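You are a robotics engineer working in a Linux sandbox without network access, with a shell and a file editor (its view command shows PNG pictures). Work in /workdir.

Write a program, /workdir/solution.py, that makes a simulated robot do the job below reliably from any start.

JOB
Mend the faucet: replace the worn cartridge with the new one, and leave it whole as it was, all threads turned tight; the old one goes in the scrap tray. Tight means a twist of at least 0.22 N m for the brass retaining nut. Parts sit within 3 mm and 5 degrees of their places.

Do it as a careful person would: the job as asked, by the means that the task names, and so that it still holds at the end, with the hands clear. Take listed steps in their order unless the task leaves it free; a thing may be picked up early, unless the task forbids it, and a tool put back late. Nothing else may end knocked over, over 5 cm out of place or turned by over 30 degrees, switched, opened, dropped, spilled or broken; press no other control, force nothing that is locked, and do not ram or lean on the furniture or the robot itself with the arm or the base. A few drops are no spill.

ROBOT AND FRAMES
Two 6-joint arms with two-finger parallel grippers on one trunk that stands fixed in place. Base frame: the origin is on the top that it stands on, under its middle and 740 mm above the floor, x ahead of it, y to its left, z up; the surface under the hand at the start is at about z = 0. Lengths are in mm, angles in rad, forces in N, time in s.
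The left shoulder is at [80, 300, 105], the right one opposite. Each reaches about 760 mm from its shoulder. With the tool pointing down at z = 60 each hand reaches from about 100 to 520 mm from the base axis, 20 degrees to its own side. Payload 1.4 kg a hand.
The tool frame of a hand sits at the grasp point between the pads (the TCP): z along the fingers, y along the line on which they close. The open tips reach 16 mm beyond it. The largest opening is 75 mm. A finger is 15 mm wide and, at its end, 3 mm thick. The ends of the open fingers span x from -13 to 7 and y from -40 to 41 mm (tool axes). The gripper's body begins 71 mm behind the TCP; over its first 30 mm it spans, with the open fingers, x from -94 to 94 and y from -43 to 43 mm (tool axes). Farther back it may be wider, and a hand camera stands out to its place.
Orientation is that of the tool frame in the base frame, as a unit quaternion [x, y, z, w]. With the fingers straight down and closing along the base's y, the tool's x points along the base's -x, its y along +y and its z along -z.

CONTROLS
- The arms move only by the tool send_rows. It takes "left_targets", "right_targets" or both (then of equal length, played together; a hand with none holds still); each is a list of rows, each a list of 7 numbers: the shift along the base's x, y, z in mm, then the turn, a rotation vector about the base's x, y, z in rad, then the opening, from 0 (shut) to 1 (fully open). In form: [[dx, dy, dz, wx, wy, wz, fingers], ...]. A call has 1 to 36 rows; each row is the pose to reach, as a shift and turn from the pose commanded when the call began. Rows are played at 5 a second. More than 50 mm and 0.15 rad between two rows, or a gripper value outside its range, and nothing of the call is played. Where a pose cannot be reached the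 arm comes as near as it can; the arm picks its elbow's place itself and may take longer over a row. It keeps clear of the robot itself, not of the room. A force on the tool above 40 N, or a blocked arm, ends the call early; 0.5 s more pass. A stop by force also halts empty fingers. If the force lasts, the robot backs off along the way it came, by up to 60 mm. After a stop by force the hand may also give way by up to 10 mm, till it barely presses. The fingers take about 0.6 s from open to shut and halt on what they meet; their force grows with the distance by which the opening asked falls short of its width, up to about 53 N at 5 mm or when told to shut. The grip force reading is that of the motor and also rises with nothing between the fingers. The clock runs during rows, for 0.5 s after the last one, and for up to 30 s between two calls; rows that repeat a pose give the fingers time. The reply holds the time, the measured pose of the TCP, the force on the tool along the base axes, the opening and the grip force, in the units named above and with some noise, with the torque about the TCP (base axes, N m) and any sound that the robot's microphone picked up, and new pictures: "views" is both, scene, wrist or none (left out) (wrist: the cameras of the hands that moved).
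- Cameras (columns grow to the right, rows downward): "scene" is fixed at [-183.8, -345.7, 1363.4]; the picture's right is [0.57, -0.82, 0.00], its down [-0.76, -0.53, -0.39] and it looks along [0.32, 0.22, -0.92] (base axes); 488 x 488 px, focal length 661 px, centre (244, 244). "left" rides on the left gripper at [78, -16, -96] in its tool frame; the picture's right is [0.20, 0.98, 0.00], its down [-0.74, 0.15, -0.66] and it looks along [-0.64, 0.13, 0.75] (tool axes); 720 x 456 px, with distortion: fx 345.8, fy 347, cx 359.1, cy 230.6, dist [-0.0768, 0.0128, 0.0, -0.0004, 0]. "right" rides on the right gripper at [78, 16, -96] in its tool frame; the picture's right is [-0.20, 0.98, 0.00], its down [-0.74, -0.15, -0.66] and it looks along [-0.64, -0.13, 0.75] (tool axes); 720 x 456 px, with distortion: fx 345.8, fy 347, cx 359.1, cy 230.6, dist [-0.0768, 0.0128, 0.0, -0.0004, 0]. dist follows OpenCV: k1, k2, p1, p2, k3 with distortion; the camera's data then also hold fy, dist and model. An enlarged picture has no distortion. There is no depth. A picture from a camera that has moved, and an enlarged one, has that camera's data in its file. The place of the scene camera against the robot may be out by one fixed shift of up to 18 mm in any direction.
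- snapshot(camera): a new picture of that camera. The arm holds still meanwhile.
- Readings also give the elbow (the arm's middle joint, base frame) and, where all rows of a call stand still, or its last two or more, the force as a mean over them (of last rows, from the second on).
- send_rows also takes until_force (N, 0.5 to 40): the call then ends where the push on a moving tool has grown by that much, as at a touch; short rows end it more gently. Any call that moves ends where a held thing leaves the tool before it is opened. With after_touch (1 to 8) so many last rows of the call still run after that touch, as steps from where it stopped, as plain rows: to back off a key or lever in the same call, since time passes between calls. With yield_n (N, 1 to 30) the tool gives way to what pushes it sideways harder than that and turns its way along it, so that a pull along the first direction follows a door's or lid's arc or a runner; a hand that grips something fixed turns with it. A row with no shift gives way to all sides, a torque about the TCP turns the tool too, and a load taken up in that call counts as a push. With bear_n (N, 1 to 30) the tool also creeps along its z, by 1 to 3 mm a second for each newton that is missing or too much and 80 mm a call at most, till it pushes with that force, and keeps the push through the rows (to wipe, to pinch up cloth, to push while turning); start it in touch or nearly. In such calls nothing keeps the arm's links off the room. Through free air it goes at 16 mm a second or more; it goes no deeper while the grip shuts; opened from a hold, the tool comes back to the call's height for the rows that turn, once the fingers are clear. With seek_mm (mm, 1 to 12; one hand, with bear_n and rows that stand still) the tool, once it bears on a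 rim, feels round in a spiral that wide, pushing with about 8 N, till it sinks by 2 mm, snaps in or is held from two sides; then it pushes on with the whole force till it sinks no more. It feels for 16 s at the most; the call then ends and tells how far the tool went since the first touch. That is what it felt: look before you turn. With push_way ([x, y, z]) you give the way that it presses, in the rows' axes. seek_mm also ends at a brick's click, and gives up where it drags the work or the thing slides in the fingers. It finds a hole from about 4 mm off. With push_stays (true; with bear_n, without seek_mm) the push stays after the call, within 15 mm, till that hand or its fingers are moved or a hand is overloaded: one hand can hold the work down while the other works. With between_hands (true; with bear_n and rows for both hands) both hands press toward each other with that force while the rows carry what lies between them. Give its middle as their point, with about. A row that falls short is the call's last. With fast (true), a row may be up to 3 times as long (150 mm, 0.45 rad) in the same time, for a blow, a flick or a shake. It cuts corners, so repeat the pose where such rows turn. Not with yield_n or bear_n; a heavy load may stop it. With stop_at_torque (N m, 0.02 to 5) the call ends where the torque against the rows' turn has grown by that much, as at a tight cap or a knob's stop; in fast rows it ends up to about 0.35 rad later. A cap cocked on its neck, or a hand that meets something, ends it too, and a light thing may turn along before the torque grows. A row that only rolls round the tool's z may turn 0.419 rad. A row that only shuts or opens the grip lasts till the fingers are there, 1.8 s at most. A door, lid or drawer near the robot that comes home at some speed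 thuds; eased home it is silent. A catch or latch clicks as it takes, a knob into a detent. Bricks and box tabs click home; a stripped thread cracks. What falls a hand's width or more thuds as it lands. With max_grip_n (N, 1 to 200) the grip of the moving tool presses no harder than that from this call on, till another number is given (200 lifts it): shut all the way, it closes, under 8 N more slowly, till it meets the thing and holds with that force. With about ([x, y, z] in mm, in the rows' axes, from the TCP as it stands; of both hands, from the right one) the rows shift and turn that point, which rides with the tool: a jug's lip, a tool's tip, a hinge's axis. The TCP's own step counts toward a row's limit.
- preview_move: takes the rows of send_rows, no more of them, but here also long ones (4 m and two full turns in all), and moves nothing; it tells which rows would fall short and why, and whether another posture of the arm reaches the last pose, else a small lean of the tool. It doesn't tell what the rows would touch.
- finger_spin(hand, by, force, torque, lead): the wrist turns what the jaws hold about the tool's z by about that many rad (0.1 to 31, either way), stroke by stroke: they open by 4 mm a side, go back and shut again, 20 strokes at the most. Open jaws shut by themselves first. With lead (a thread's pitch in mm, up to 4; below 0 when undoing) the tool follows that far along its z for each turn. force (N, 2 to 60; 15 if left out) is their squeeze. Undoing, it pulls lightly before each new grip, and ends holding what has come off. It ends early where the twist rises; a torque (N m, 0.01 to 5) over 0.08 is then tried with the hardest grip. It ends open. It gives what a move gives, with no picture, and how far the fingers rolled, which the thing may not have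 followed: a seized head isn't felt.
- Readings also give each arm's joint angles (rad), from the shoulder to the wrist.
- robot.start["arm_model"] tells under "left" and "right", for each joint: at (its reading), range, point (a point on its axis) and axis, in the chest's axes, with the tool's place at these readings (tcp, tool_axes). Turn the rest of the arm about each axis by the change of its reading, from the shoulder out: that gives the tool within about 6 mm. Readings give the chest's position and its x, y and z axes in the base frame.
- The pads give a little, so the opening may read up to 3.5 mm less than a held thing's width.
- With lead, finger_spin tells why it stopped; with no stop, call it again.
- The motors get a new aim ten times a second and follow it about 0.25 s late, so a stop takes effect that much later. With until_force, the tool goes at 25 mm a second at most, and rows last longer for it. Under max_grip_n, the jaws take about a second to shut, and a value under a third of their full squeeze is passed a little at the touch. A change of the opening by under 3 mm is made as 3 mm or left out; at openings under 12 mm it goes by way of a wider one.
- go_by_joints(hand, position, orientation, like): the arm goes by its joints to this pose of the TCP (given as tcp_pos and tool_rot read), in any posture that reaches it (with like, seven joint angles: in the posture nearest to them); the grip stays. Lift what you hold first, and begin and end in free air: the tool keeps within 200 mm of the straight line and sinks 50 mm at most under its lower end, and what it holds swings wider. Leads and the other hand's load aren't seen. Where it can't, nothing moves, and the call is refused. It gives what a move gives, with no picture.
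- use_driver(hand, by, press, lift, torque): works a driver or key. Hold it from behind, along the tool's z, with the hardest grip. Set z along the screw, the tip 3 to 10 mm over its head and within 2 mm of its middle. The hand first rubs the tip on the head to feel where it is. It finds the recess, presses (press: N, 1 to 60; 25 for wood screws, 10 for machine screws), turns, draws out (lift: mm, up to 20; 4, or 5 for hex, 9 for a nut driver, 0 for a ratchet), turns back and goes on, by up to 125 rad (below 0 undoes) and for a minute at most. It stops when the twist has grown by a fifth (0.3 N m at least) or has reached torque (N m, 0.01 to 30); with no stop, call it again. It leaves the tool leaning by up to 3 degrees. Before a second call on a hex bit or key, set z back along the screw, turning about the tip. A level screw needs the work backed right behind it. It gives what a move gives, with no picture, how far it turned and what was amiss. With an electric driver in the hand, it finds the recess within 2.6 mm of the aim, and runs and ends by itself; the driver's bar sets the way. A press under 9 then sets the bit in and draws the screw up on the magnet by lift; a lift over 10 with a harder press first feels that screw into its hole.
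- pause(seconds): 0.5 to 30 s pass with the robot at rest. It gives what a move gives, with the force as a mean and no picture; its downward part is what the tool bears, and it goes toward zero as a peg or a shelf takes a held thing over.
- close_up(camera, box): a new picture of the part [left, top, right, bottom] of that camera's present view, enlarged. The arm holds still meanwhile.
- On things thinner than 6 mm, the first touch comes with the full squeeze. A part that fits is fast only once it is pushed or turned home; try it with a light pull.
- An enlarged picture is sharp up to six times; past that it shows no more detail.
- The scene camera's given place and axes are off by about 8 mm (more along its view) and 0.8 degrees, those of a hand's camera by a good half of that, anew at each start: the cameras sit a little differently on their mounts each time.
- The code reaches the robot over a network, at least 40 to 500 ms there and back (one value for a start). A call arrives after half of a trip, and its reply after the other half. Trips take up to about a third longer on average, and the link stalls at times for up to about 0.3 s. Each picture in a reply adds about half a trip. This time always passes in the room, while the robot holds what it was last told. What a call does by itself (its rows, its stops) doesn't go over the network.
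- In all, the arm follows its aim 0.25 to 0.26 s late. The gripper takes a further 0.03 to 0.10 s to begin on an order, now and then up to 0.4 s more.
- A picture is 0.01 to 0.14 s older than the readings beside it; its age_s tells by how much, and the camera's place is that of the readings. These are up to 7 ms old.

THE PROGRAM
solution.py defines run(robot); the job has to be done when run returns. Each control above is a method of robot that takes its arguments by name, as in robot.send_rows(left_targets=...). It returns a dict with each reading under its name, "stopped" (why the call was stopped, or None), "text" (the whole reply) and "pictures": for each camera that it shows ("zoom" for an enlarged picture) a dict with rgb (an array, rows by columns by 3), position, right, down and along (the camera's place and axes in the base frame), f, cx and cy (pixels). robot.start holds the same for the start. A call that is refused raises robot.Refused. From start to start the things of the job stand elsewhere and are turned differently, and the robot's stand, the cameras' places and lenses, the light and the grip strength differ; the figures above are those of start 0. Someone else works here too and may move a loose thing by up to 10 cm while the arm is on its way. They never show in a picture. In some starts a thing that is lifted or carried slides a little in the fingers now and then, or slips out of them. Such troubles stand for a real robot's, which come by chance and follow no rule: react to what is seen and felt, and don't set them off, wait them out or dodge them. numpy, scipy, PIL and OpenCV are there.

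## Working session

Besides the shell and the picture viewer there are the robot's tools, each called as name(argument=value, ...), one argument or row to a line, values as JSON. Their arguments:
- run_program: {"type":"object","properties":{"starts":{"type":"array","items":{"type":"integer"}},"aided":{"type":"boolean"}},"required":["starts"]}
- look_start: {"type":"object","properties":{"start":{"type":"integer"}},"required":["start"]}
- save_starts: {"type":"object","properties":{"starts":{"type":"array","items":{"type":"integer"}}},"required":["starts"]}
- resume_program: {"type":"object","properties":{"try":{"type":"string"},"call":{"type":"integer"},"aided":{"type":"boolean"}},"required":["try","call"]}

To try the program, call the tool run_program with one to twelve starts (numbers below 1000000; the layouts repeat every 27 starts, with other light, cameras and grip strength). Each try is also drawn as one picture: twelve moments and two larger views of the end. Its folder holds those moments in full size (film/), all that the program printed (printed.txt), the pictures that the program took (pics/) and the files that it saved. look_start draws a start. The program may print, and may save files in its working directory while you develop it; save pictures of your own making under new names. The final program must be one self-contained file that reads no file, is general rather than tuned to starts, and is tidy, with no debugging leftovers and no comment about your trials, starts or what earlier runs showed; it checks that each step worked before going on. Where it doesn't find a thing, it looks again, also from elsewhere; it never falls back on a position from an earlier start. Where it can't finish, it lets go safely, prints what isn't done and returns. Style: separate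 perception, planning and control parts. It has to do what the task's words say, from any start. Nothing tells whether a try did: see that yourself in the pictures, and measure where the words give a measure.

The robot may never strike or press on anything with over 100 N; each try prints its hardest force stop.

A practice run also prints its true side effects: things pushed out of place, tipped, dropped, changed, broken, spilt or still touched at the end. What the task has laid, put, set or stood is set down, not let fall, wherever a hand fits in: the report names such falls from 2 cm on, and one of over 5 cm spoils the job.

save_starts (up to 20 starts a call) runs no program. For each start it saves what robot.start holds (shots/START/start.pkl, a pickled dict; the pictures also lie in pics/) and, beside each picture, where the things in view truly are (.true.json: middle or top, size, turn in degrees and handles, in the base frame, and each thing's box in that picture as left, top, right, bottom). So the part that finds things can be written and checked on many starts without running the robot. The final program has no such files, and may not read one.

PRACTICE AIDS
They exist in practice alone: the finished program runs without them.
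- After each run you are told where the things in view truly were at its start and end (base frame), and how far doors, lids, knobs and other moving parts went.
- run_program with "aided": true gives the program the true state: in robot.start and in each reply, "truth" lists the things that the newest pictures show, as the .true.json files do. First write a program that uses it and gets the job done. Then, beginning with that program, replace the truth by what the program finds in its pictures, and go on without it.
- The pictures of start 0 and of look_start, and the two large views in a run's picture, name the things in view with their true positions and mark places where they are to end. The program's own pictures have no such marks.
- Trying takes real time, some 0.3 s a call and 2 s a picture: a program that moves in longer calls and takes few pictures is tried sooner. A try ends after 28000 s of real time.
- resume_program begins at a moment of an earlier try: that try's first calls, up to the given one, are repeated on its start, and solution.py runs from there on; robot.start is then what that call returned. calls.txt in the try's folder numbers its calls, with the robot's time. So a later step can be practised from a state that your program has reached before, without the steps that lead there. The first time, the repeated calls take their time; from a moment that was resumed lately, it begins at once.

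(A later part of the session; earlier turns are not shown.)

run_program(
  starts=[1,9,21,6],
  aided=true,
)

```text
start 1: the program ran to its end; ended at 57 s after 43 calls; force stops 0; side effects: none; picture: runs/014_start1/film.png
truly, at the start (base frame, mm): old kitchen faucet middle [229.0, 94.0, 64.0], turned -138.0 degrees; new cartridge middle [336.0, -241.0, 38.0], turned 95.0 degrees; chrome dome middle [148.0, 76.0, 129.0], turned -138.0 degrees; faucet lever middle [126.0, 101.0, 155.0], turned -138.0 degrees; faucet scrap top [344.0, 377.0, 4.0], turned -103.0 degrees; scrap tray middle [344.0, 377.0, 15.0], turned -103.0 degrees; spare part board middle [268.0, -138.0, 8.0], turned -87.0 degrees; leaflet middle [554.0, 85.0, 133.0], turned -91.0 degrees; work light cord middle [819.0, -236.0, 52.0]
truly, at the end (base frame, mm): old kitchen faucet middle [229.0, 94.0, 64.0], turned -138.0 degrees; new cartridge middle [336.0, -241.0, 38.0], turned 95.0 degrees; chrome dome middle [148.0, 76.0, 129.0], turned -138.0 degrees; faucet lever middle [126.0, 101.0, 155.0], turned -138.0 degrees; scrap tray middle [344.0, 377.0, 15.0], turned -103.0 degrees; spare part board middle [268.0, -138.0, 8.0], turned -87.0 degrees; leaflet middle [554.0, 85.0, 133.0], turned -91.0 degrees
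 settle e0 [4 -3 -4 4 3 1] res [-3 -2 2 -6 -2 1] [-0.8 -0.7 -0.5] [-0.4 -0.1 0.2]
84s settled t=25.0 r p=[147.5 74.1 202.0] rot=[-2.0 -14.9 167.5] f=[1 4 2] tq=[-0.02 0.01 0.00] o=75.0 g=0 lag=[-4 10 6 -4 -7 -1] 
     settle e0 [8 -24 53 -30 5 -17] res [-1 -6 2 -6 2 -0] [-0.8 -0.5 -2.0] [-0.6 0.2 0.1]
     settle e0 [-1 -6 2 -6 2 -0] res [1 0 -7 1 -0 -2] [0.2 -1.2 -2.0] [-0.4 0.1 -0.1]
88s settled t=26.8 r p=[145.4 70.7 195.4] rot=[-2.6 -14.5 168.8] f=[-0 1 -0] tq=[-0.04 0.03 0.02] o=75.0 g=0 lag=[4 14 -2 11 -9 2] 
     settle e0 [-11 29 -55 24 6 2] res [-6 20 -20 16 -6 -7] [-1.6 -1.2 2.3] [0.9 -0.4 -0.1]
     settle e0 [-6 20 -20 16 -6 -7] res [-1 -6 13 -6 -1 -2] [-0.1 1.0 1.3] [0.1 -0.0 -0.1]
93s settled t=28.6 r p=[151.2 76.0 200.7] rot=[-3.2 -14.6 167.9] f=[-1 -1 -2] tq=[0.02 -0.01 -0.05] o=75.0 g=0 lag=[9 -10 10 -9 9 12] 
     settle e0 [5 -20 24 -16 -22 5] res [-1 -12 12 -6 -0 1] [-0.3 1.6 -1.1] [-0.3 -0.0 0.1]
     settle e0 [-1 -12 12 -6 -0 1] res [4 5 -7 2 -2 1] [1.6 -1.6 0.2] [-0.0 -0.1 -0.2]
97s settled t=30.5 r p=[147.2 73.4 200.9] rot=[-1.5 -15.6 167.7] f=[0 3 2] tq=[-0.05 0.00 0.00] o=75.0 g=0 lag=[5 12 -3 11 4 -3] 
     settle e0 [-9 17 -22 10 -8 -24] res [1 6 -4 -0 4 4] [-0.2 -1.2 0.8] [0.1 0.2 0.2]
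     settle e0 [1 6 -4 -0 4 4] res [-5 -8 10 3 -4 -4] [-0.9 3.1 0.3] [0.3 -0.2 0.0]
100s settled t=32.2 r p=[149.0 79.5 200.6] rot=[-1.4 -15.7 168.6] f=[0 0 -1] tq=[-0.06 0.04 0.03] o=75.0 g=0 lag=[2 -7 5 -2 -2 0] 
111s travel t=37.3 r p=[231.1 -330.6 201.0] rot=[-2.3 -12.2 0.8] f=[2 1 3] tq=[-0.01 0.04 0.08] o=75.0 g=0 lag=[6 11 -9 6 3 -9] 
114s travel t=38.8 r p=[303.0 -251.6 123.4] rot=[-0.5 0.1 11.7] f=[-3 -2 -2] tq=[-0.05 0.06 0.04] o=75.0 g=0 lag=[-5 -12 23 -4 10 2] 
120s travel t=40.7 r p=[235.5 -326.7 199.7] rot=[-2.1 -13.3 0.0] f=[1 0 2] tq=[-0.01 -0.02 -0.05] o=75.0 g=0 lag=[22 7 -0 -18 2 22] 
126s travel t=42.6 l p=[232.1 324.8 200.9] rot=[1.7 -13.3 0.0] f=[2 -1 1] tq=[-0.02 -0.05 0.06] o=75.0 g=0 lag=[21 -6 1 -9 -5 21] 
133s travel t=44.9 l p=[147.6 79.3 196.9] rot=[-8.4 -1.5 22.9] f=[-2 3 -4] tq=[0.02 -0.01 -0.04] o=75.0 g=0 lag=[-5 -3 13 1 2 -9] 
145s travel t=48.2 l p=[146.6 76.6 199.4] rot=[-5.6 -7.8 -67.9] f=[-1 1 -1] tq=[-0.04 0.02 0.03] o=75.0 g=0 lag=[1 -3 5 -0 -3 9] 
154s travel t=51.5 l p=[146.6 76.7 198.6] rot=[1.9 -12.2 -159.1] f=[1 0 0] tq=[-0.02 0.04 -0.01] o=75.0 g=0 lag=[-0 3 1 3 -7 12] 
174s travel t=57.4 l p=[232.8 332.9 202.4] rot=[2.6 -12.6 -0.6] f=[1 1 2] tq=[-0.01 0.02 -0.06] o=75.0 g=0 lag=[-6 10 -16 1 5 -16]

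start 9: the program ran to its end; ended at 47 s after 37 calls; force stops 0; side effects: none; picture: runs/014_start9/film.png
truly, at the start (base frame, mm): old kitchen faucet middle [261.0, -147.0, 64.0], turned -108.0 degrees; new cartridge middle [440.0, -350.0, 17.0], turned 98.0 degrees; chrome dome middle [201.0, -204.0, 129.0], turned -108.0 degrees; faucet lever middle [169.0, -194.0, 155.0], turned -108.0 degrees; faucet scrap top [262.0, 251.0, 4.0], turned -73.0 degrees; spare part board middle [339.0, -394.0, 8.0], turned -80.0 degrees; scrap tray middle [262.0, 251.0, 15.0], turned -73.0 degrees; leaflet middle [544.0, -9.0, 133.0], turned -87.0 degrees; work light cord middle [819.0, -436.0, 52.0]
truly, at the end (base frame, mm): old kitchen faucet middle [261.0, -147.0, 64.0], turned -108.0 degrees; new cartridge middle [440.0, -350.0, 17.0], turned 98.0 degrees; chrome dome middle [201.0, -204.0, 129.0], turned -108.0 degrees; faucet lever middle [169.0, -194.0, 155.0], turned -108.0 degrees; faucet scrap top [262.0, 251.0, 4.0], turned -73.0 degrees; scrap tray middle [262.0, 251.0, 15.0], turned -73.0 degrees; spare part board middle [339.0, -394.0, 8.0], turned -80.0 degrees
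 -0.06 0.00] o=75.0 g=0 lag=[-2 8 -9 -5 -6 8] 
     settle e0 [-29 1 19 -3 -9 -38] res [-2 1 -1 -3 -1 -4] [-0.8 -0.7 -0.3] [-0.1 0.1 -0.1]
     settle e0 [-2 1 -1 -3 -1 -4] res [1 -1 -1 -3 -2 3] [0.0 -0.8 -0.4] [-0.3 0.0 0.1]
52s settled t=15.4 r p=[203.9 -205.7 195.5] rot=[-8.9 -16.2 125.3] f=[-1 1 -1] tq=[-0.05 0.00 -0.03] o=75.0 g=0 lag=[5 1 1 12 2 7] 
     settle e0 [26 -18 -5 0 4 19] res [3 -1 -3 1 2 -0] [0.0 -0.2 -1.0] [-0.0 0.2 -0.2]
     settle e0 [3 -1 -3 1 2 -0] res [-1 1 -3 2 -4 -1] [0.3 -0.3 -0.5] [-0.1 -0.2 -0.0]
57s settled t=17.2 r p=[200.9 -204.0 199.0] rot=[-9.4 -17.9 125.4] f=[2 -1 -0] tq=[0.06 -0.03 0.07] o=75.0 g=0 lag=[-5 -1 13 -8 -5 2] 
     settle e0 [-5 17 -9 10 -6 21] res [6 1 2 2 7 6] [0.3 0.7 0.3] [0.4 0.1 0.1]
     settle e0 [6 1 2 2 7 6] res [-3 -0 -0 4 -4 -5] [0.5 0.7 0.2] [0.1 -0.2 -0.1]
62s settled t=19.1 r p=[200.7 -203.4 198.4] rot=[-8.7 -16.9 124.0] f=[1 1 2] tq=[0.00 0.02 0.00] o=75.0 g=0 lag=[-4 1 -6 -12 -4 -6] 
     settle e0 [21 -20 4 4 17 1] res [5 1 -2 0 7 6] [-0.3 -0.1 -0.6] [0.1 0.2 0.1]
     settle e0 [5 1 -2 0 7 6] res [2 -2 -1 1 3 -1] [-0.1 0.2 -0.8] [-0.0 0.2 -0.1]
67s settled t=21.0 r p=[198.6 -204.8 199.9] rot=[-9.6 -17.5 124.8] f=[-1 -1 -1] tq=[0.01 0.02 0.00] o=75.0 g=0 lag=[-11 -4 13 -2 -13 -6] 
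     settle e0 [-9 -7 12 -7 -4 -10] res [-9 -3 7 -5 -5 1] [-0.2 0.7 1.5] [-0.2 -0.2 0.5]
     settle e0 [-9 -3 7 -5 -5 1] res [-0 1 1 -2 -2 0] [-0.1 -0.5 0.5] [-0.0 -0.1 -0.0]
71s settled t=22.9 r p=[198.8 -206.3 198.3] rot=[-9.6 -17.7 124.9] f=[-1 1 2] tq=[-0.06 0.01 0.01] o=75.0 g=0 lag=[5 7 -10 14 6 -0] 
79s travel t=27.0 r p=[228.3 -330.9 198.7] rot=[-3.0 -12.2 0.3] f=[-2 1 -2] tq=[-0.05 -0.02 0.03] o=75.0 g=0 lag=[7 -4 10 1 13 1] 
83s travel t=28.8 r p=[405.7 -348.9 126.0] rot=[-0.3 0.5 -7.0] f=[-4 1 -1] tq=[-0.02 0.08 0.00] o=75.0 g=0 lag=[-6 -9 13 7 4 -13] 
90s travel t=31.2 r p=[235.9 -330.3 200.8] rot=[-2.5 -13.3 -0.2] f=[2 0 2] tq=[0.01 0.00 -0.04] o=75.0 g=0 lag=[5 9 -7 -15 3 9] 
96s travel t=33.3 l p=[234.1 328.0 202.2] rot=[1.8 -13.1 0.5] f=[2 1 2] tq=[-0.04 -0.05 0.01] o=75.0 g=0 lag=[6 7 -13 -5 -5 14] 
109s travel t=38.3 l p=[202.7 -201.8 200.4] rot=[-26.4 -21.5 -44.6] f=[1 -3 0] tq=[0.10 -0.03 0.02] o=75.0 g=0 lag=[-3 -10 16 -3 4 -7] 
119s travel t=41.2 l p=[200.2 -206.0 202.3] rot=[-16.1 -35.3 -99.1] f=[-0 -1 1] tq=[0.03 0.06 0.04] o=75.0 g=0 lag=[-3 -4 2 -11 -14 11] 
139s travel t=46.6 l p=[233.5 332.0 202.6] rot=[2.8 -13.0 -0.5] f=[2 -1 1] tq=[0.05 -0.02 -0.02] o=75.0 g=0 lag=[1 7 -14 -4 8 -8]

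start 21: the program ran to its end; ended at 70 s after 43 calls; force stops 0; side effects: none; picture: runs/014_start21/film.png
truly, at the start (base frame, mm): old kitchen faucet middle [274.0, 99.0, 64.0], turned -73.0 degrees; new cartridge middle [276.0, -134.0, 38.0], turned 91.0 degrees; chrome dome middle [257.0, 18.0, 129.0], turned -73.0 degrees; faucet lever middle [225.0, 8.0, 155.0], turned -73.0 degrees; faucet scrap top [275.0, 415.0, 4.0], turned -90.0 degrees; scrap tray middle [275.0, 415.0, 15.0], turned -90.0 degrees; leaflet middle [510.0, 100.0, 133.0], turned -90.0 degrees; spare part board middle [210.0, -183.0, 8.0], turned -80.0 degrees; work light cord middle [769.0, -286.0, 52.0]
truly, at the end (base frame, mm): old kitchen faucet middle [275.0, 101.0, 64.0], turned -73.0 degrees; new cartridge middle [276.0, -134.0, 38.0], turned 91.0 degrees; chrome dome middle [258.0, 20.0, 129.0], turned -73.0 degrees; faucet lever middle [226.0, 10.0, 155.0], turned -73.0 degrees; scrap tray middle [275.0, 415.0, 15.0], turned -90.0 degrees; spare part board middle [210.0, -183.0, 8.0], turned -80.0 degrees; leaflet middle [510.0, 100.0, 133.0], turned -90.0 degrees
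.2]
     settle e0 [-2 -12 5 -7 -1 1] res [2 1 -10 4 -3 -2] [0.7 -1.4 -2.2] [-0.3 -0.0 -0.3]
106s settled t=29.9 r p=[258.3 15.0 196.2] rot=[-3.1 -13.8 149.2] f=[1 2 2] tq=[-0.02 -0.01 -0.03] o=75.1 g=0 lag=[3 13 -1 8 3 1] 
     settle e0 [12 12 -21 14 22 10] res [-3 11 -3 1 -4 -3] [-0.8 -1.2 3.3] [0.4 -0.4 -0.0]
     settle e0 [-3 11 -3 1 -4 -3] res [3 -5 9 -2 4 4] [1.0 1.1 0.6] [0.2 0.1 0.1]
113s settled t=32.2 r p=[259.0 17.6 198.7] rot=[-4.3 -13.3 149.3] f=[-1 -3 -2] tq=[-0.02 -0.02 -0.04] o=75.1 g=0 lag=[2 -6 2 4 5 3] 
     settle e0 [2 -13 19 -4 -3 -6] res [-2 -7 5 2 -3 -2] [0.6 1.7 -0.8] [-0.1 -0.1 -0.0]
     settle e0 [-2 -7 5 2 -3 -2] res [2 1 -0 -5 -1 -2] [0.3 -1.7 0.0] [-0.2 0.1 -0.2]
117s settled t=34.5 r p=[257.0 13.9 197.9] rot=[-4.2 -12.9 149.6] f=[1 3 2] tq=[-0.02 -0.02 0.00] o=75.1 g=0 lag=[1 15 -9 -3 9 7] 
     settle e0 [2 13 -24 7 -10 11] res [-3 9 -9 5 -5 -1] [-0.7 -0.7 1.3] [0.2 -0.4 0.1]
     settle e0 [-3 9 -9 5 -5 -1] res [0 3 -8 5 -2 -0] [0.1 -0.6 -0.9] [-0.1 -0.1 -0.0]
122s settled t=36.8 r p=[256.3 17.3 198.5] rot=[-3.6 -13.3 149.1] f=[-1 -2 -1] tq=[-0.03 -0.03 0.00] o=75.1 g=0 lag=[3 -15 18 -12 15 7] 
     settle e0 [1 -10 15 -19 2 13] res [0 -5 -1 0 -3 -2] [0.7 0.1 -1.9] [-0.3 0.0 -0.2]
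     settle e0 [0 -5 -1 0 -3 -2] res [-1 -3 2 -2 6 -1] [-1.2 0.8 -0.8] [0.0 0.4 0.1]
129s settled t=39.1 r p=[255.1 18.8 197.6] rot=[-3.3 -14.2 148.4] f=[2 3 1] tq=[-0.05 0.01 -0.03] o=75.1 g=0 lag=[2 18 4 -1 9 8] 
141s travel t=44.1 r p=[233.9 -330.1 201.3] rot=[-2.3 -12.7 0.7] f=[1 1 1] tq=[0.00 0.00 0.01] o=75.1 g=0 lag=[6 13 -5 -7 5 -5] 
147s travel t=46.2 r p=[249.2 -155.8 127.4] rot=[0.2 0.2 37.7] f=[-3 -2 -1] tq=[-0.01 0.03 0.06] o=75.1 g=0 lag=[-5 -12 13 8 -0 -6] 
160s travel t=49.7 r p=[233.8 -329.1 201.6] rot=[-2.2 -13.3 0.1] f=[2 1 3] tq=[-0.03 0.00 -0.07] o=75.1 g=0 lag=[7 4 -1 -13 4 6] 
168s travel t=52.3 l p=[235.9 327.6 200.3] rot=[2.0 -13.4 0.1] f=[2 0 2] tq=[-0.03 -0.06 0.05] o=75.1 g=0 lag=[11 5 -4 -18 -4 13] 
178s travel t=55.4 l p=[255.4 24.1 197.3] rot=[-8.2 -3.0 36.3] f=[-0 2 -1] tq=[0.02 0.06 -0.03] o=75.1 g=0 lag=[-4 -15 25 -1 10 -9] 
190s travel t=59.5 l p=[256.5 19.0 200.1] rot=[-6.7 -11.3 -54.4] f=[1 -2 2] tq=[0.07 0.05 0.04] o=75.1 g=0 lag=[-7 -6 7 -2 -12 2] 
202s travel t=63.5 l p=[258.3 16.7 197.5] rot=[3.2 -11.5 -145.9] f=[2 -4 3] tq=[0.01 0.05 -0.02] o=75.1 g=0 lag=[-6 9 -3 -3 -8 3] 
223s travel t=70.1 l p=[234.0 330.8 201.9] rot=[2.6 -12.9 -0.6] f=[1 -1 1] tq=[0.04 -0.02 -0.01] o=75.1 g=0 lag=[6 9 -13 -5 7 -5]

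start 6: the program ran to its end; ended at 52 s after 41 calls; force stops 0; side effects: none; picture: runs/014_start6/film.png
truly, at the start (base frame, mm): old kitchen faucet middle [223.0, -13.0, 64.0], turned -115.0 degrees; new cartridge middle [266.0, -473.0, 17.0], turned 12.0 degrees; chrome dome middle [156.0, -62.0, 129.0], turned -115.0 degrees; faucet lever middle [126.0, -47.0, 155.0], turned -115.0 degrees; faucet scrap top [251.0, 237.0, 4.0], turned -64.0 degrees; leaflet middle [497.0, -223.0, 133.0], turned -92.0 degrees; scrap tray middle [251.0, 237.0, 15.0], turned -64.0 degrees; spare part board middle [263.0, -369.0, 8.0], turned -78.0 degrees
truly, at the end (base frame, mm): old kitchen faucet middle [223.0, -13.0, 64.0], turned -115.0 degrees; new cartridge middle [266.0, -473.0, 17.0], turned 12.0 degrees; chrome dome middle [156.0, -61.0, 129.0], turned -115.0 degrees; faucet lever middle [126.0, -47.0, 155.0], turned -115.0 degrees; faucet scrap top [251.0, 237.0, 4.0], turned -64.0 degrees; spare part board middle [263.0, -369.0, 8.0], turned -78.0 degrees; scrap tray middle [251.0, 237.0, 15.0], turned -64.0 degrees; leaflet middle [497.0, -223.0, 133.0], turned -92.0 degrees
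] [-0.1 0.1 0.2]
     settle e0 [3 -1 -2 1 2 6] res [1 -0 -3 2 -1 -0] [0.4 -0.2 -0.7] [-0.1 -0.0 -0.1]
71s settled t=20.3 r p=[156.1 -62.1 196.7] rot=[-2.6 -10.1 159.4] f=[0 -1 -1] tq=[-0.01 -0.01 0.00] o=75.0 g=0 lag=[-8 0 11 -10 -8 -8] 
     settle e0 [4 8 -24 10 9 -2] res [1 1 3 -2 3 -1] [-0.2 -0.1 0.9] [0.2 0.1 -0.1]
     settle e0 [1 1 3 -2 3 -1] res [4 2 1 2 3 4] [0.6 0.3 0.5] [0.3 0.1 0.0]
74s settled t=21.8 r p=[157.5 -59.2 201.8] rot=[-3.1 -10.9 159.7] f=[-0 0 -0] tq=[-0.03 0.02 0.01] o=75.0 g=0 lag=[-7 -8 -7 4 -13 -0] 
     settle e0 [-5 -25 29 -9 -11 -3] res [2 -10 0 -2 3 3] [0.0 0.7 -2.4] [-0.6 0.3 0.1]
     settle e0 [2 -10 0 -2 3 3] res [-3 6 0 4 -9 -9] [0.7 0.1 2.0] [0.5 -0.6 -0.4]
77s settled t=23.3 r p=[156.7 -64.0 201.6] rot=[-2.9 -12.2 159.1] f=[0 1 1] tq=[0.00 0.02 0.01] o=75.0 g=0 lag=[-5 6 -0 2 -3 -1] 
     settle e0 [-7 18 -9 9 -14 -10] res [5 -1 1 -5 3 2] [0.4 -1.2 -0.4] [-0.3 0.2 -0.1]
     settle e0 [5 -1 1 -5 3 2] res [-2 -0 1 -0 -1 -1] [-0.3 0.2 0.2] [0.0 -0.1 0.1]
81s settled t=24.8 r p=[156.1 -62.4 199.1] rot=[-2.0 -10.7 159.6] f=[1 -0 0] tq=[0.00 0.02 0.02] o=75.0 g=0 lag=[-6 8 -0 5 -6 -4] 
     settle e0 [-5 -8 12 -15 5 -6] res [2 -3 0 -3 2 -4] [-0.1 -0.7 -1.0] [-0.3 0.2 -0.3]
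     settle e0 [2 -3 0 -3 2 -4] res [3 -0 2 -1 1 5] [0.6 0.2 0.6] [0.1 -0.0 0.2]
85s settled t=26.4 r p=[158.9 -61.9 199.0] rot=[-2.4 -11.7 159.7] f=[-0 2 1] tq=[-0.02 0.00 -0.04] o=75.0 g=0 lag=[-9 10 -2 8 -8 -2] 
95s travel t=31.1 r p=[232.9 -331.2 202.1] rot=[-2.9 -13.2 0.5] f=[2 -0 2] tq=[-0.04 -0.02 0.04] o=75.0 g=0 lag=[1 3 -8 -6 8 -6] 
99s travel t=32.9 r p=[242.0 -452.4 126.8] rot=[-0.6 -0.1 -39.2] f=[-0 2 0] tq=[-0.01 0.05 0.00] o=75.0 g=0 lag=[4 -8 4 4 6 -9] 
105s travel t=34.9 r p=[232.8 -330.7 201.1] rot=[-1.7 -13.1 -0.6] f=[2 -1 1] tq=[0.06 -0.05 0.01] o=75.0 g=0 lag=[-17 5 -6 -6 -14 -3] 
110s travel t=36.5 l p=[234.1 327.7 201.4] rot=[1.7 -13.4 0.6] f=[1 -1 2] tq=[-0.03 -0.11 0.03] o=75.0 g=0 lag=[4 1 -6 -12 -8 15] 
119s travel t=39.6 l p=[155.4 -57.4 201.3] rot=[-10.0 -1.6 16.3] f=[-1 4 -3] tq=[0.03 -0.01 -0.10] o=75.0 g=0 lag=[0 -14 10 6 8 -3] 
128s travel t=43.2 l p=[155.7 -59.7 200.6] rot=[-10.2 -12.2 -73.9] f=[0 -2 0] tq=[0.06 0.02 0.01] o=75.0 g=0 lag=[-7 -9 10 -0 -11 9] 
137s travel t=46.3 l p=[156.9 -65.9 197.2] rot=[1.5 -14.7 -165.6] f=[1 -2 1] tq=[-0.01 0.03 0.00] o=75.0 g=0 lag=[-4 18 -15 -2 -8 8] 
153s travel t=51.6 l p=[235.1 331.1 201.9] rot=[2.8 -13.1 -0.7] f=[1 -0 2] tq=[0.01 -0.01 -0.03] o=75.0 g=0 lag=[7 9 -13 -9 8 -6]
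```

```bash
cd /workdir; for d in $(ls -d runs/* | tail -4); do echo $d; ls -la --time-style=full-iso $d/solution.py $d/printed.txt | awk '{print $7}'; grep -c . $d/printed.txt; tail -1 $d/printed.txt | cut -c1-100; grep -E "reach|UNREACH|stopped|Error" $d/printed.txt | cut -c1-60,190-420; done
```

```text
runs/014_start1
07:23:29.742445148
07:20:34.477405172
29
174s travel t=57.4 l p=[232.8 332.9 202.4] rot=[2.6 -12.6 -0.6] f=[1 1 2] tq=[-0.01 0.02 -0.06] o=75
runs/014_start21
07:24:18.642447210
07:20:34.354005714
29
223s travel t=70.1 l p=[234.0 330.8 201.9] rot=[2.6 -12.9 -0.6] f=[1 -1 1] tq=[0.04 -0.02 -0.01] o=7
runs/014_start6
07:23:09.370444288
07:20:35.150260373
29
153s travel t=51.6 l p=[235.1 331.1 201.9] rot=[2.8 -13.1 -0.7] f=[1 -0 2] tq=[0.01 -0.01 -0.03] o=7
no reach [156. -62. 215.]
runs/014_start9
07:22:54.639796264
07:20:33.515549474
28
139s travel t=46.6 l p=[233.5 332.0 202.6] rot=[2.8 -13.0 -0.5] f=[2 -1 1] tq=[0.05 -0.02 -0.02] o=7
no reach [ 201. -204.  215.]
no reach [ 201. -204.  215.]
```

```bash
cd /workdir; ls; ls dev runs; cat dev/kin.py dev/vis.py dev/ctl.py dev/mk.sh dev/all.py
```

```text
dev
m0.png
m1.png
m2.png
mont.py
pics
runs
shots
solution.py
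start0
v.png
dev:
all.py
ctl.py
e1.py
e2.py
e3.py
e4.py
e5.py
e6.py
e7.py
e8.py
e9.py
kin.py
mk.sh
model.py
vis.py

runs:
003_start4
004_start4
005_start4
006_start4
007_start4
008_start4
009_start4
010_start4
011_start4
012_start4
013_start4
014_start1
014_start21
014_start6
014_start9
import numpy as np
from scipy.spatial.transform import Rotation as Rot

def rotv(v): return Rot.from_rotvec(v).as_matrix()
def vec_of(R): return Rot.from_matrix(R).as_rotvec()
def unit(v):
    v=np.asarray(v,float); return v/np.linalg.norm(v)
DOWN=np.diag([-1.,1.,-1.])
def down_rot(yaw,lean=0.0):
    """tool down, its -x toward azimuth yaw, tip leaning toward that azimuth by lean"""
    return rotv([0,0,yaw])@rotv([0,-lean,0])@DOWN
class Kin:
    def __init__(s,model,chest):
        keep=[i for i,a in enumerate(model['axis']) if np.linalg.norm(a)>.5]
        s.keep=keep
        s.at=np.array(model['at'])[keep]; s.rng=np.array(model['range'])[keep]
        s.pt=np.array(model['point'])[keep]+chest; s.ax=np.array([unit(model['axis'][i]) for i in keep])
        s.tcp=np.array(model['tcp'])+chest
        s.R=Rot.from_matrix(np.array(model['tool_axes']).T).as_matrix()
    def fk(s,q,jac=False):
        R=np.eye(3);t=np.zeros(3);A=[];P=[]
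        for i in range(6):
            A.append(R@s.ax[i]);P.append(R@s.pt[i]+t)
            Ri=rotv(s.ax[i]*(q[i]-s.at[i]))
            t=t+R@(s.pt[i]-Ri@s.pt[i]);R=R@Ri
        p=R@s.tcp+t
        if not jac: return p,R@s.R
        A=np.array(A);P=np.array(P)
        return p,R@s.R,np.vstack([np.cross(A,p-P).T,A.T])
    def ik(s,p,R,q=None):
        if q is None:
            q=s.at.copy(); d=p-s.pt[0]; q[0]=np.arctan2(d[1],d[0])*s.ax[0][2]
        q=q.copy()
        for _ in range(60):
            pp,RR,J=s.fk(q,True)
            e=np.r_[p-pp,vec_of(R@RR.T)*200]; J=J.copy();J[3:]*=200
            if np.linalg.norm(e)<.01:break
            d=np.linalg.solve(J.T@J+4*np.eye(6),J.T@e)
            q+=d*min(1,.4/np.abs(d).max())
        q[5]=(q[5]+np.pi)%(2*np.pi)-np.pi
        return q,np.linalg.norm(e)
    def margin(s,q): return np.minimum(q-s.rng[:,0],s.rng[:,1]-q)
import cv2, numpy as np
from scipy.optimize import least_squares
class View:
    def __init__(s,pic):
        s.rgb=np.asarray(pic['rgb']);s.p=np.array(pic['position'],float)
        s.R=Rot.from_matrix(np.array([pic['right'],pic['down'],pic['along']]).T).as_matrix()
        s.f=np.array([pic['f'],pic.get('fy',pic['f'])]);s.c=np.array([pic['cx'],pic['cy']])
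        s.dist=np.array(pic.get('dist',np.zeros(5)),float)
        s.h,s.w=s.rgb.shape[:2]
    def pix(s,C):
        C=np.asarray(C);z=np.maximum(C[...,2],1e-3);x=C[...,0]/z;y=C[...,1]/z
        k1,k2,p1,p2,k3=s.dist;r=np.minimum(x*x+y*y,4);g=1+r*(k1+r*(k2+r*k3))
        return np.stack([x*g+2*p1*x*y+p2*(r+2*x*x),y*g+p1*(r+2*y*y)+2*p2*x*y],-1)*s.f+s.c
    def project(s,P): return s.pix((np.asarray(P,float)-s.p)@s.R)
    def rays(s,uv):
        uv=np.asarray(uv,float);K=np.array([[s.f[0],0,s.c[0]],[0,s.f[1],s.c[1]],[0,0,1]])
        n=cv2.undistortPointsIter(uv.reshape(-1,1,2),K,s.dist,None,None,(3,20,1e-6)).reshape(uv.shape)
        return np.concatenate([n,np.ones(n.shape[:-1]+(1,))],-1)@s.R.T
    def on_plane(s,uv,z):
        d=s.rays(uv);return s.p+d*((z-s.p[2])/d[...,2:3])
def load(path):
    import json
    from PIL import Image
    d=json.load(open(path.replace('.png','.json')));d['rgb']=np.array(Image.open(path).convert('RGB'));return View(d)
def circle(r,z,n=72,c=(0,0)):
    a=np.linspace(0,2*np.pi,n,endpoint=False);return np.c_[c[0]+r*np.cos(a),c[1]+r*np.sin(a),np.full(n,z)]
def draw(im,uv,col=(0,255,0),scale=1,closed=True):
    cv2.polylines(im,[np.round(((np.asarray(uv)+.5)*scale-.5)*16).clip(-1e6,1e6).astype(np.int32)],closed,col,1,cv2.LINE_AA,4)
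def save(im,path='/workdir/v.png'): cv2.imwrite(path,im[...,::-1])
import pickle,time
LOG=[];T0=time.time()
def fmt(v,n=1): return '['+' '.join(f'{x:.{n}f}' for x in np.ravel(v))+']'
class Arm:
    def __init__(s,robot,side):
        s.robot=robot;s.side=side
        st=robot.start
        s.kin=Kin(st['arm_model'][side] if 'arm_model' in st else MODEL[side],np.array([0,0,105.]))
        s.take(st)
        s.grip=1.0 if s.opening>70 else (0.0 if s.gforce>10 else s.opening/75)
        s.qc=s.q.copy();s.band=np.array([6,8,11,10,10,10])*1e-3;s.bias=np.zeros(6)
    def take(s,r):
        h=s.side;s.r=r
        s.p=np.array(r[h+'_tcp_pos']);s.R=Rot.from_quat(r[h+'_tool_rot']).as_matrix()
        s.f=np.array(r[h+'_ft_force']);s.tq=np.array(r[h+'_torque']);s.opening=r[h+'_opening'];s.gforce=r[h+'_gripper_force']
        s.q=s.kin.ik(s.p,s.R,np.array(r[h+'_joint angles'])[s.kin.keep])[0]
        return r
    def show(s,tag=''):
        extra=[l for l in s.r['text'].split('\n') if not l.startswith(('left_','right_','chest','t:')) and 'joints allow' not in l]
        print(f"{time.time()-T0:.0f}s {tag} t={s.r['t']} {s.side[0]} p={fmt(s.p)} rot={fmt(np.degrees(vec_of(s.R@DOWN.T)))} f={fmt(s.f,0)} tq={fmt(s.tq,2)} o={s.opening} g={s.gforce:.0f} lag={fmt((s.q-s.qc)*1e3,0)}",' | '.join(extra)[:260])
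    def play(s,qs,grip=None,tag='play',**kw):
        kw.setdefault('views','none')
        g=s.grip if grip is None else grip
        p0,R0=s.kin.fk(s.qc);rows=[]
        gs=g if np.ndim(g) else [g]*len(qs)
        for q,g in zip(qs,gs):
            p,R=s.kin.fk(q);rows.append([float(x) for x in(*(p-p0),*vec_of(R@R0.T),g)])
        r=s.take(s.robot.send_rows(**{s.side+'_targets':rows},**kw))
        s.grip=g;s.qc=np.array(qs[-1])
        if r['stopped']: s.qc=s.q.copy()
        LOG.append((tag,s.side,qs,s.q,s.qc,{k:v for k,v in r.items() if k!='pictures'}))
        if tag: s.show(tag)
        return r
    def split(s,q0,q1,mm=46,rad=.135):
        for n in range(1,37):
            P=[s.kin.fk(q0+(q1-q0)*i/n) for i in range(n+1)]
            if all(np.linalg.norm(b[0]-a[0])<mm and np.linalg.norm(vec_of(b[1]@a[1].T))<rad for a,b in zip(P,P[1:])):break
        return [q0+(q1-q0)*(i+1)/n for i in range(n)]
    def solve(s,p,R):
        q,e=s.kin.ik(np.array(p,float),R)
        if e>1 or s.kin.margin(q).min()<0.02: print('UNREACH',e,fmt(s.kin.margin(q),2))
        return q
    def travel(s,p,R,**kw):
        q=s.solve(p,R);s.play(s.split(s.qc,q+s.bias),tag='travel',**kw)
    def settle(s,p,R,n=3,mm=.5,deg=.4,speed=10,**kw):
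        q=s.solve(p,R)
        for i in range(n):
            ep=s.p-p;er=np.degrees(vec_of(s.R@R.T))
            if np.linalg.norm(ep)<mm and np.linalg.norm(er)<deg:break
            e=q-s.q;sg=np.sign(e)*(np.abs(e)>1.2e-3)
            s.play(s.split(s.qc,q+s.bias+sg*s.band,mm=speed),tag='',**kw)
            res=(q-s.q)*np.abs(sg)
            s.bias+=.5*res;s.band=np.clip(s.band+.2*res*sg,.002,.04)
            print('     settle e0',fmt(e*1e3,0),'res',fmt((q-s.q)*1e3,0),fmt(s.p-p),fmt(np.degrees(vec_of(s.R@R.T))))
        s.show('settled')
    def line(s,p,R=None,step=5,wstep=.12,start=None,hold=0,tag='line',**kw):
        p0,R0=start or (s.p,s.R);R=R0 if R is None else R;w=vec_of(R@R0.T);d=np.array(p)-p0
        n=max(1,int(np.ceil(max(np.linalg.norm(d)/step,np.linalg.norm(w)/wstep))));Q=[s.kin.ik(p0,R0,s.q)[0]]
        for i in range(n): Q.append(s.kin.ik(p0+d*(i+1)/n,rotv(w*(i+1)/n)@R0,Q[-1])[0])
        qs=[b+s.bias+s.band*np.tanh((b-a)*n/3e-3) for a,b in zip(Q,Q[1:])]
        return s.play(qs+[qs[-1]]*hold,tag=tag,**kw)
    def setgrip(s,g,**kw): return s.play([s.qc],grip=g,tag='grip',**kw)
    def snap(s,cam=None):
        r=s.robot.snapshot(camera=cam or s.side);return r
    def zoom(s,P,half,cam=None,pic=None):
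        cam=cam or s.side
        if pic is None:
            pic=s.robot.snapshot(camera=cam)['pictures'][cam]
        v=View(pic);u=v.project(P);h=half/((np.array(P)-v.p)@v.R[:,2])*v.f[0]
        r=s.robot.close_up(camera=cam,box=[float(x) for x in np.clip([u[0]-h,u[1]-h,u[0]+h,u[1]+h],0,[v.w,v.h,v.w,v.h])])
        return r
    def azim(s,p):
        v=np.array(p)-s.kin.pt[0];return np.arctan2(v[1],v[0])
def dump(): pickle.dump(LOG,open('log.pkl','wb'))
def spin(A,**kw):
    A.take(A.robot.finger_spin(hand=A.side,**kw));A.qc=A.q.copy();A.show('spin '+str(kw))
def roll(A,a,dz=0,grip=None,step=.4,**kw):
    n=int(np.ceil(abs(a)/step));p0,R0=A.kin.fk(A.qc);Q=[A.qc]
    for i in range(n): Q.append(A.kin.ik(p0+np.array([0,0,dz*(i+1)/n]),rotv(R0[:,2]*a*(i+1)/n)@R0,Q[-1])[0])
    return A.play(Q[1:],grip=grip,tag=f'roll {a:.2f}',**kw)
def tr(r,*names):
    for t in r.get('truth',[]):
        if 'centre' in t and any(n in t['name'] for n in names): print('    T',t['name'],t['centre'],t['size'],t['yaw'],t['tilt'],t['foot_top_z'])

def sync(A):
    p,R=A.p.copy(),A.R.copy();q=A.q.copy()
    A.take(A.robot.go_by_joints(hand=A.side,position=[float(x) for x in p],orientation=[float(x) for x in Rot.from_matrix(R).as_quat()],like=A.r[A.side+'_joint angles']))
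    A.qc=q;A.show('sync')
def rolls(A,q,a,dz=0,step=.4):
    n=int(np.ceil(abs(a)/step));p0,R0=A.kin.fk(q);Q=[q]
    for i in range(n): Q.append(A.kin.ik(p0+np.array([0,0,dz*(i+1)/n]),rotv(R0[:,2]*a*(i+1)/n)@R0,Q[-1])[0])
    return Q[1:]
def lean(R,az,a): return rotv(np.array([np.sin(az),-np.cos(az),0])*a)@R
def reach(A,p,R):
    for a in np.arange(0,1.2,.02):
        R1=lean(R,A.azim(p),a);q,e=A.kin.ik(np.array(p,float),R1)
        if e<1 and A.kin.margin(q).min()>.05: return R1
    print('no reach',p);return None
#!/bin/bash
cd /workdir/dev; cat kin.py vis.py model.py ctl.py "$@" > ../solution.py
for _f in ('kin','vis'): exec(open(f'/workdir/dev/{_f}.py').read())
```

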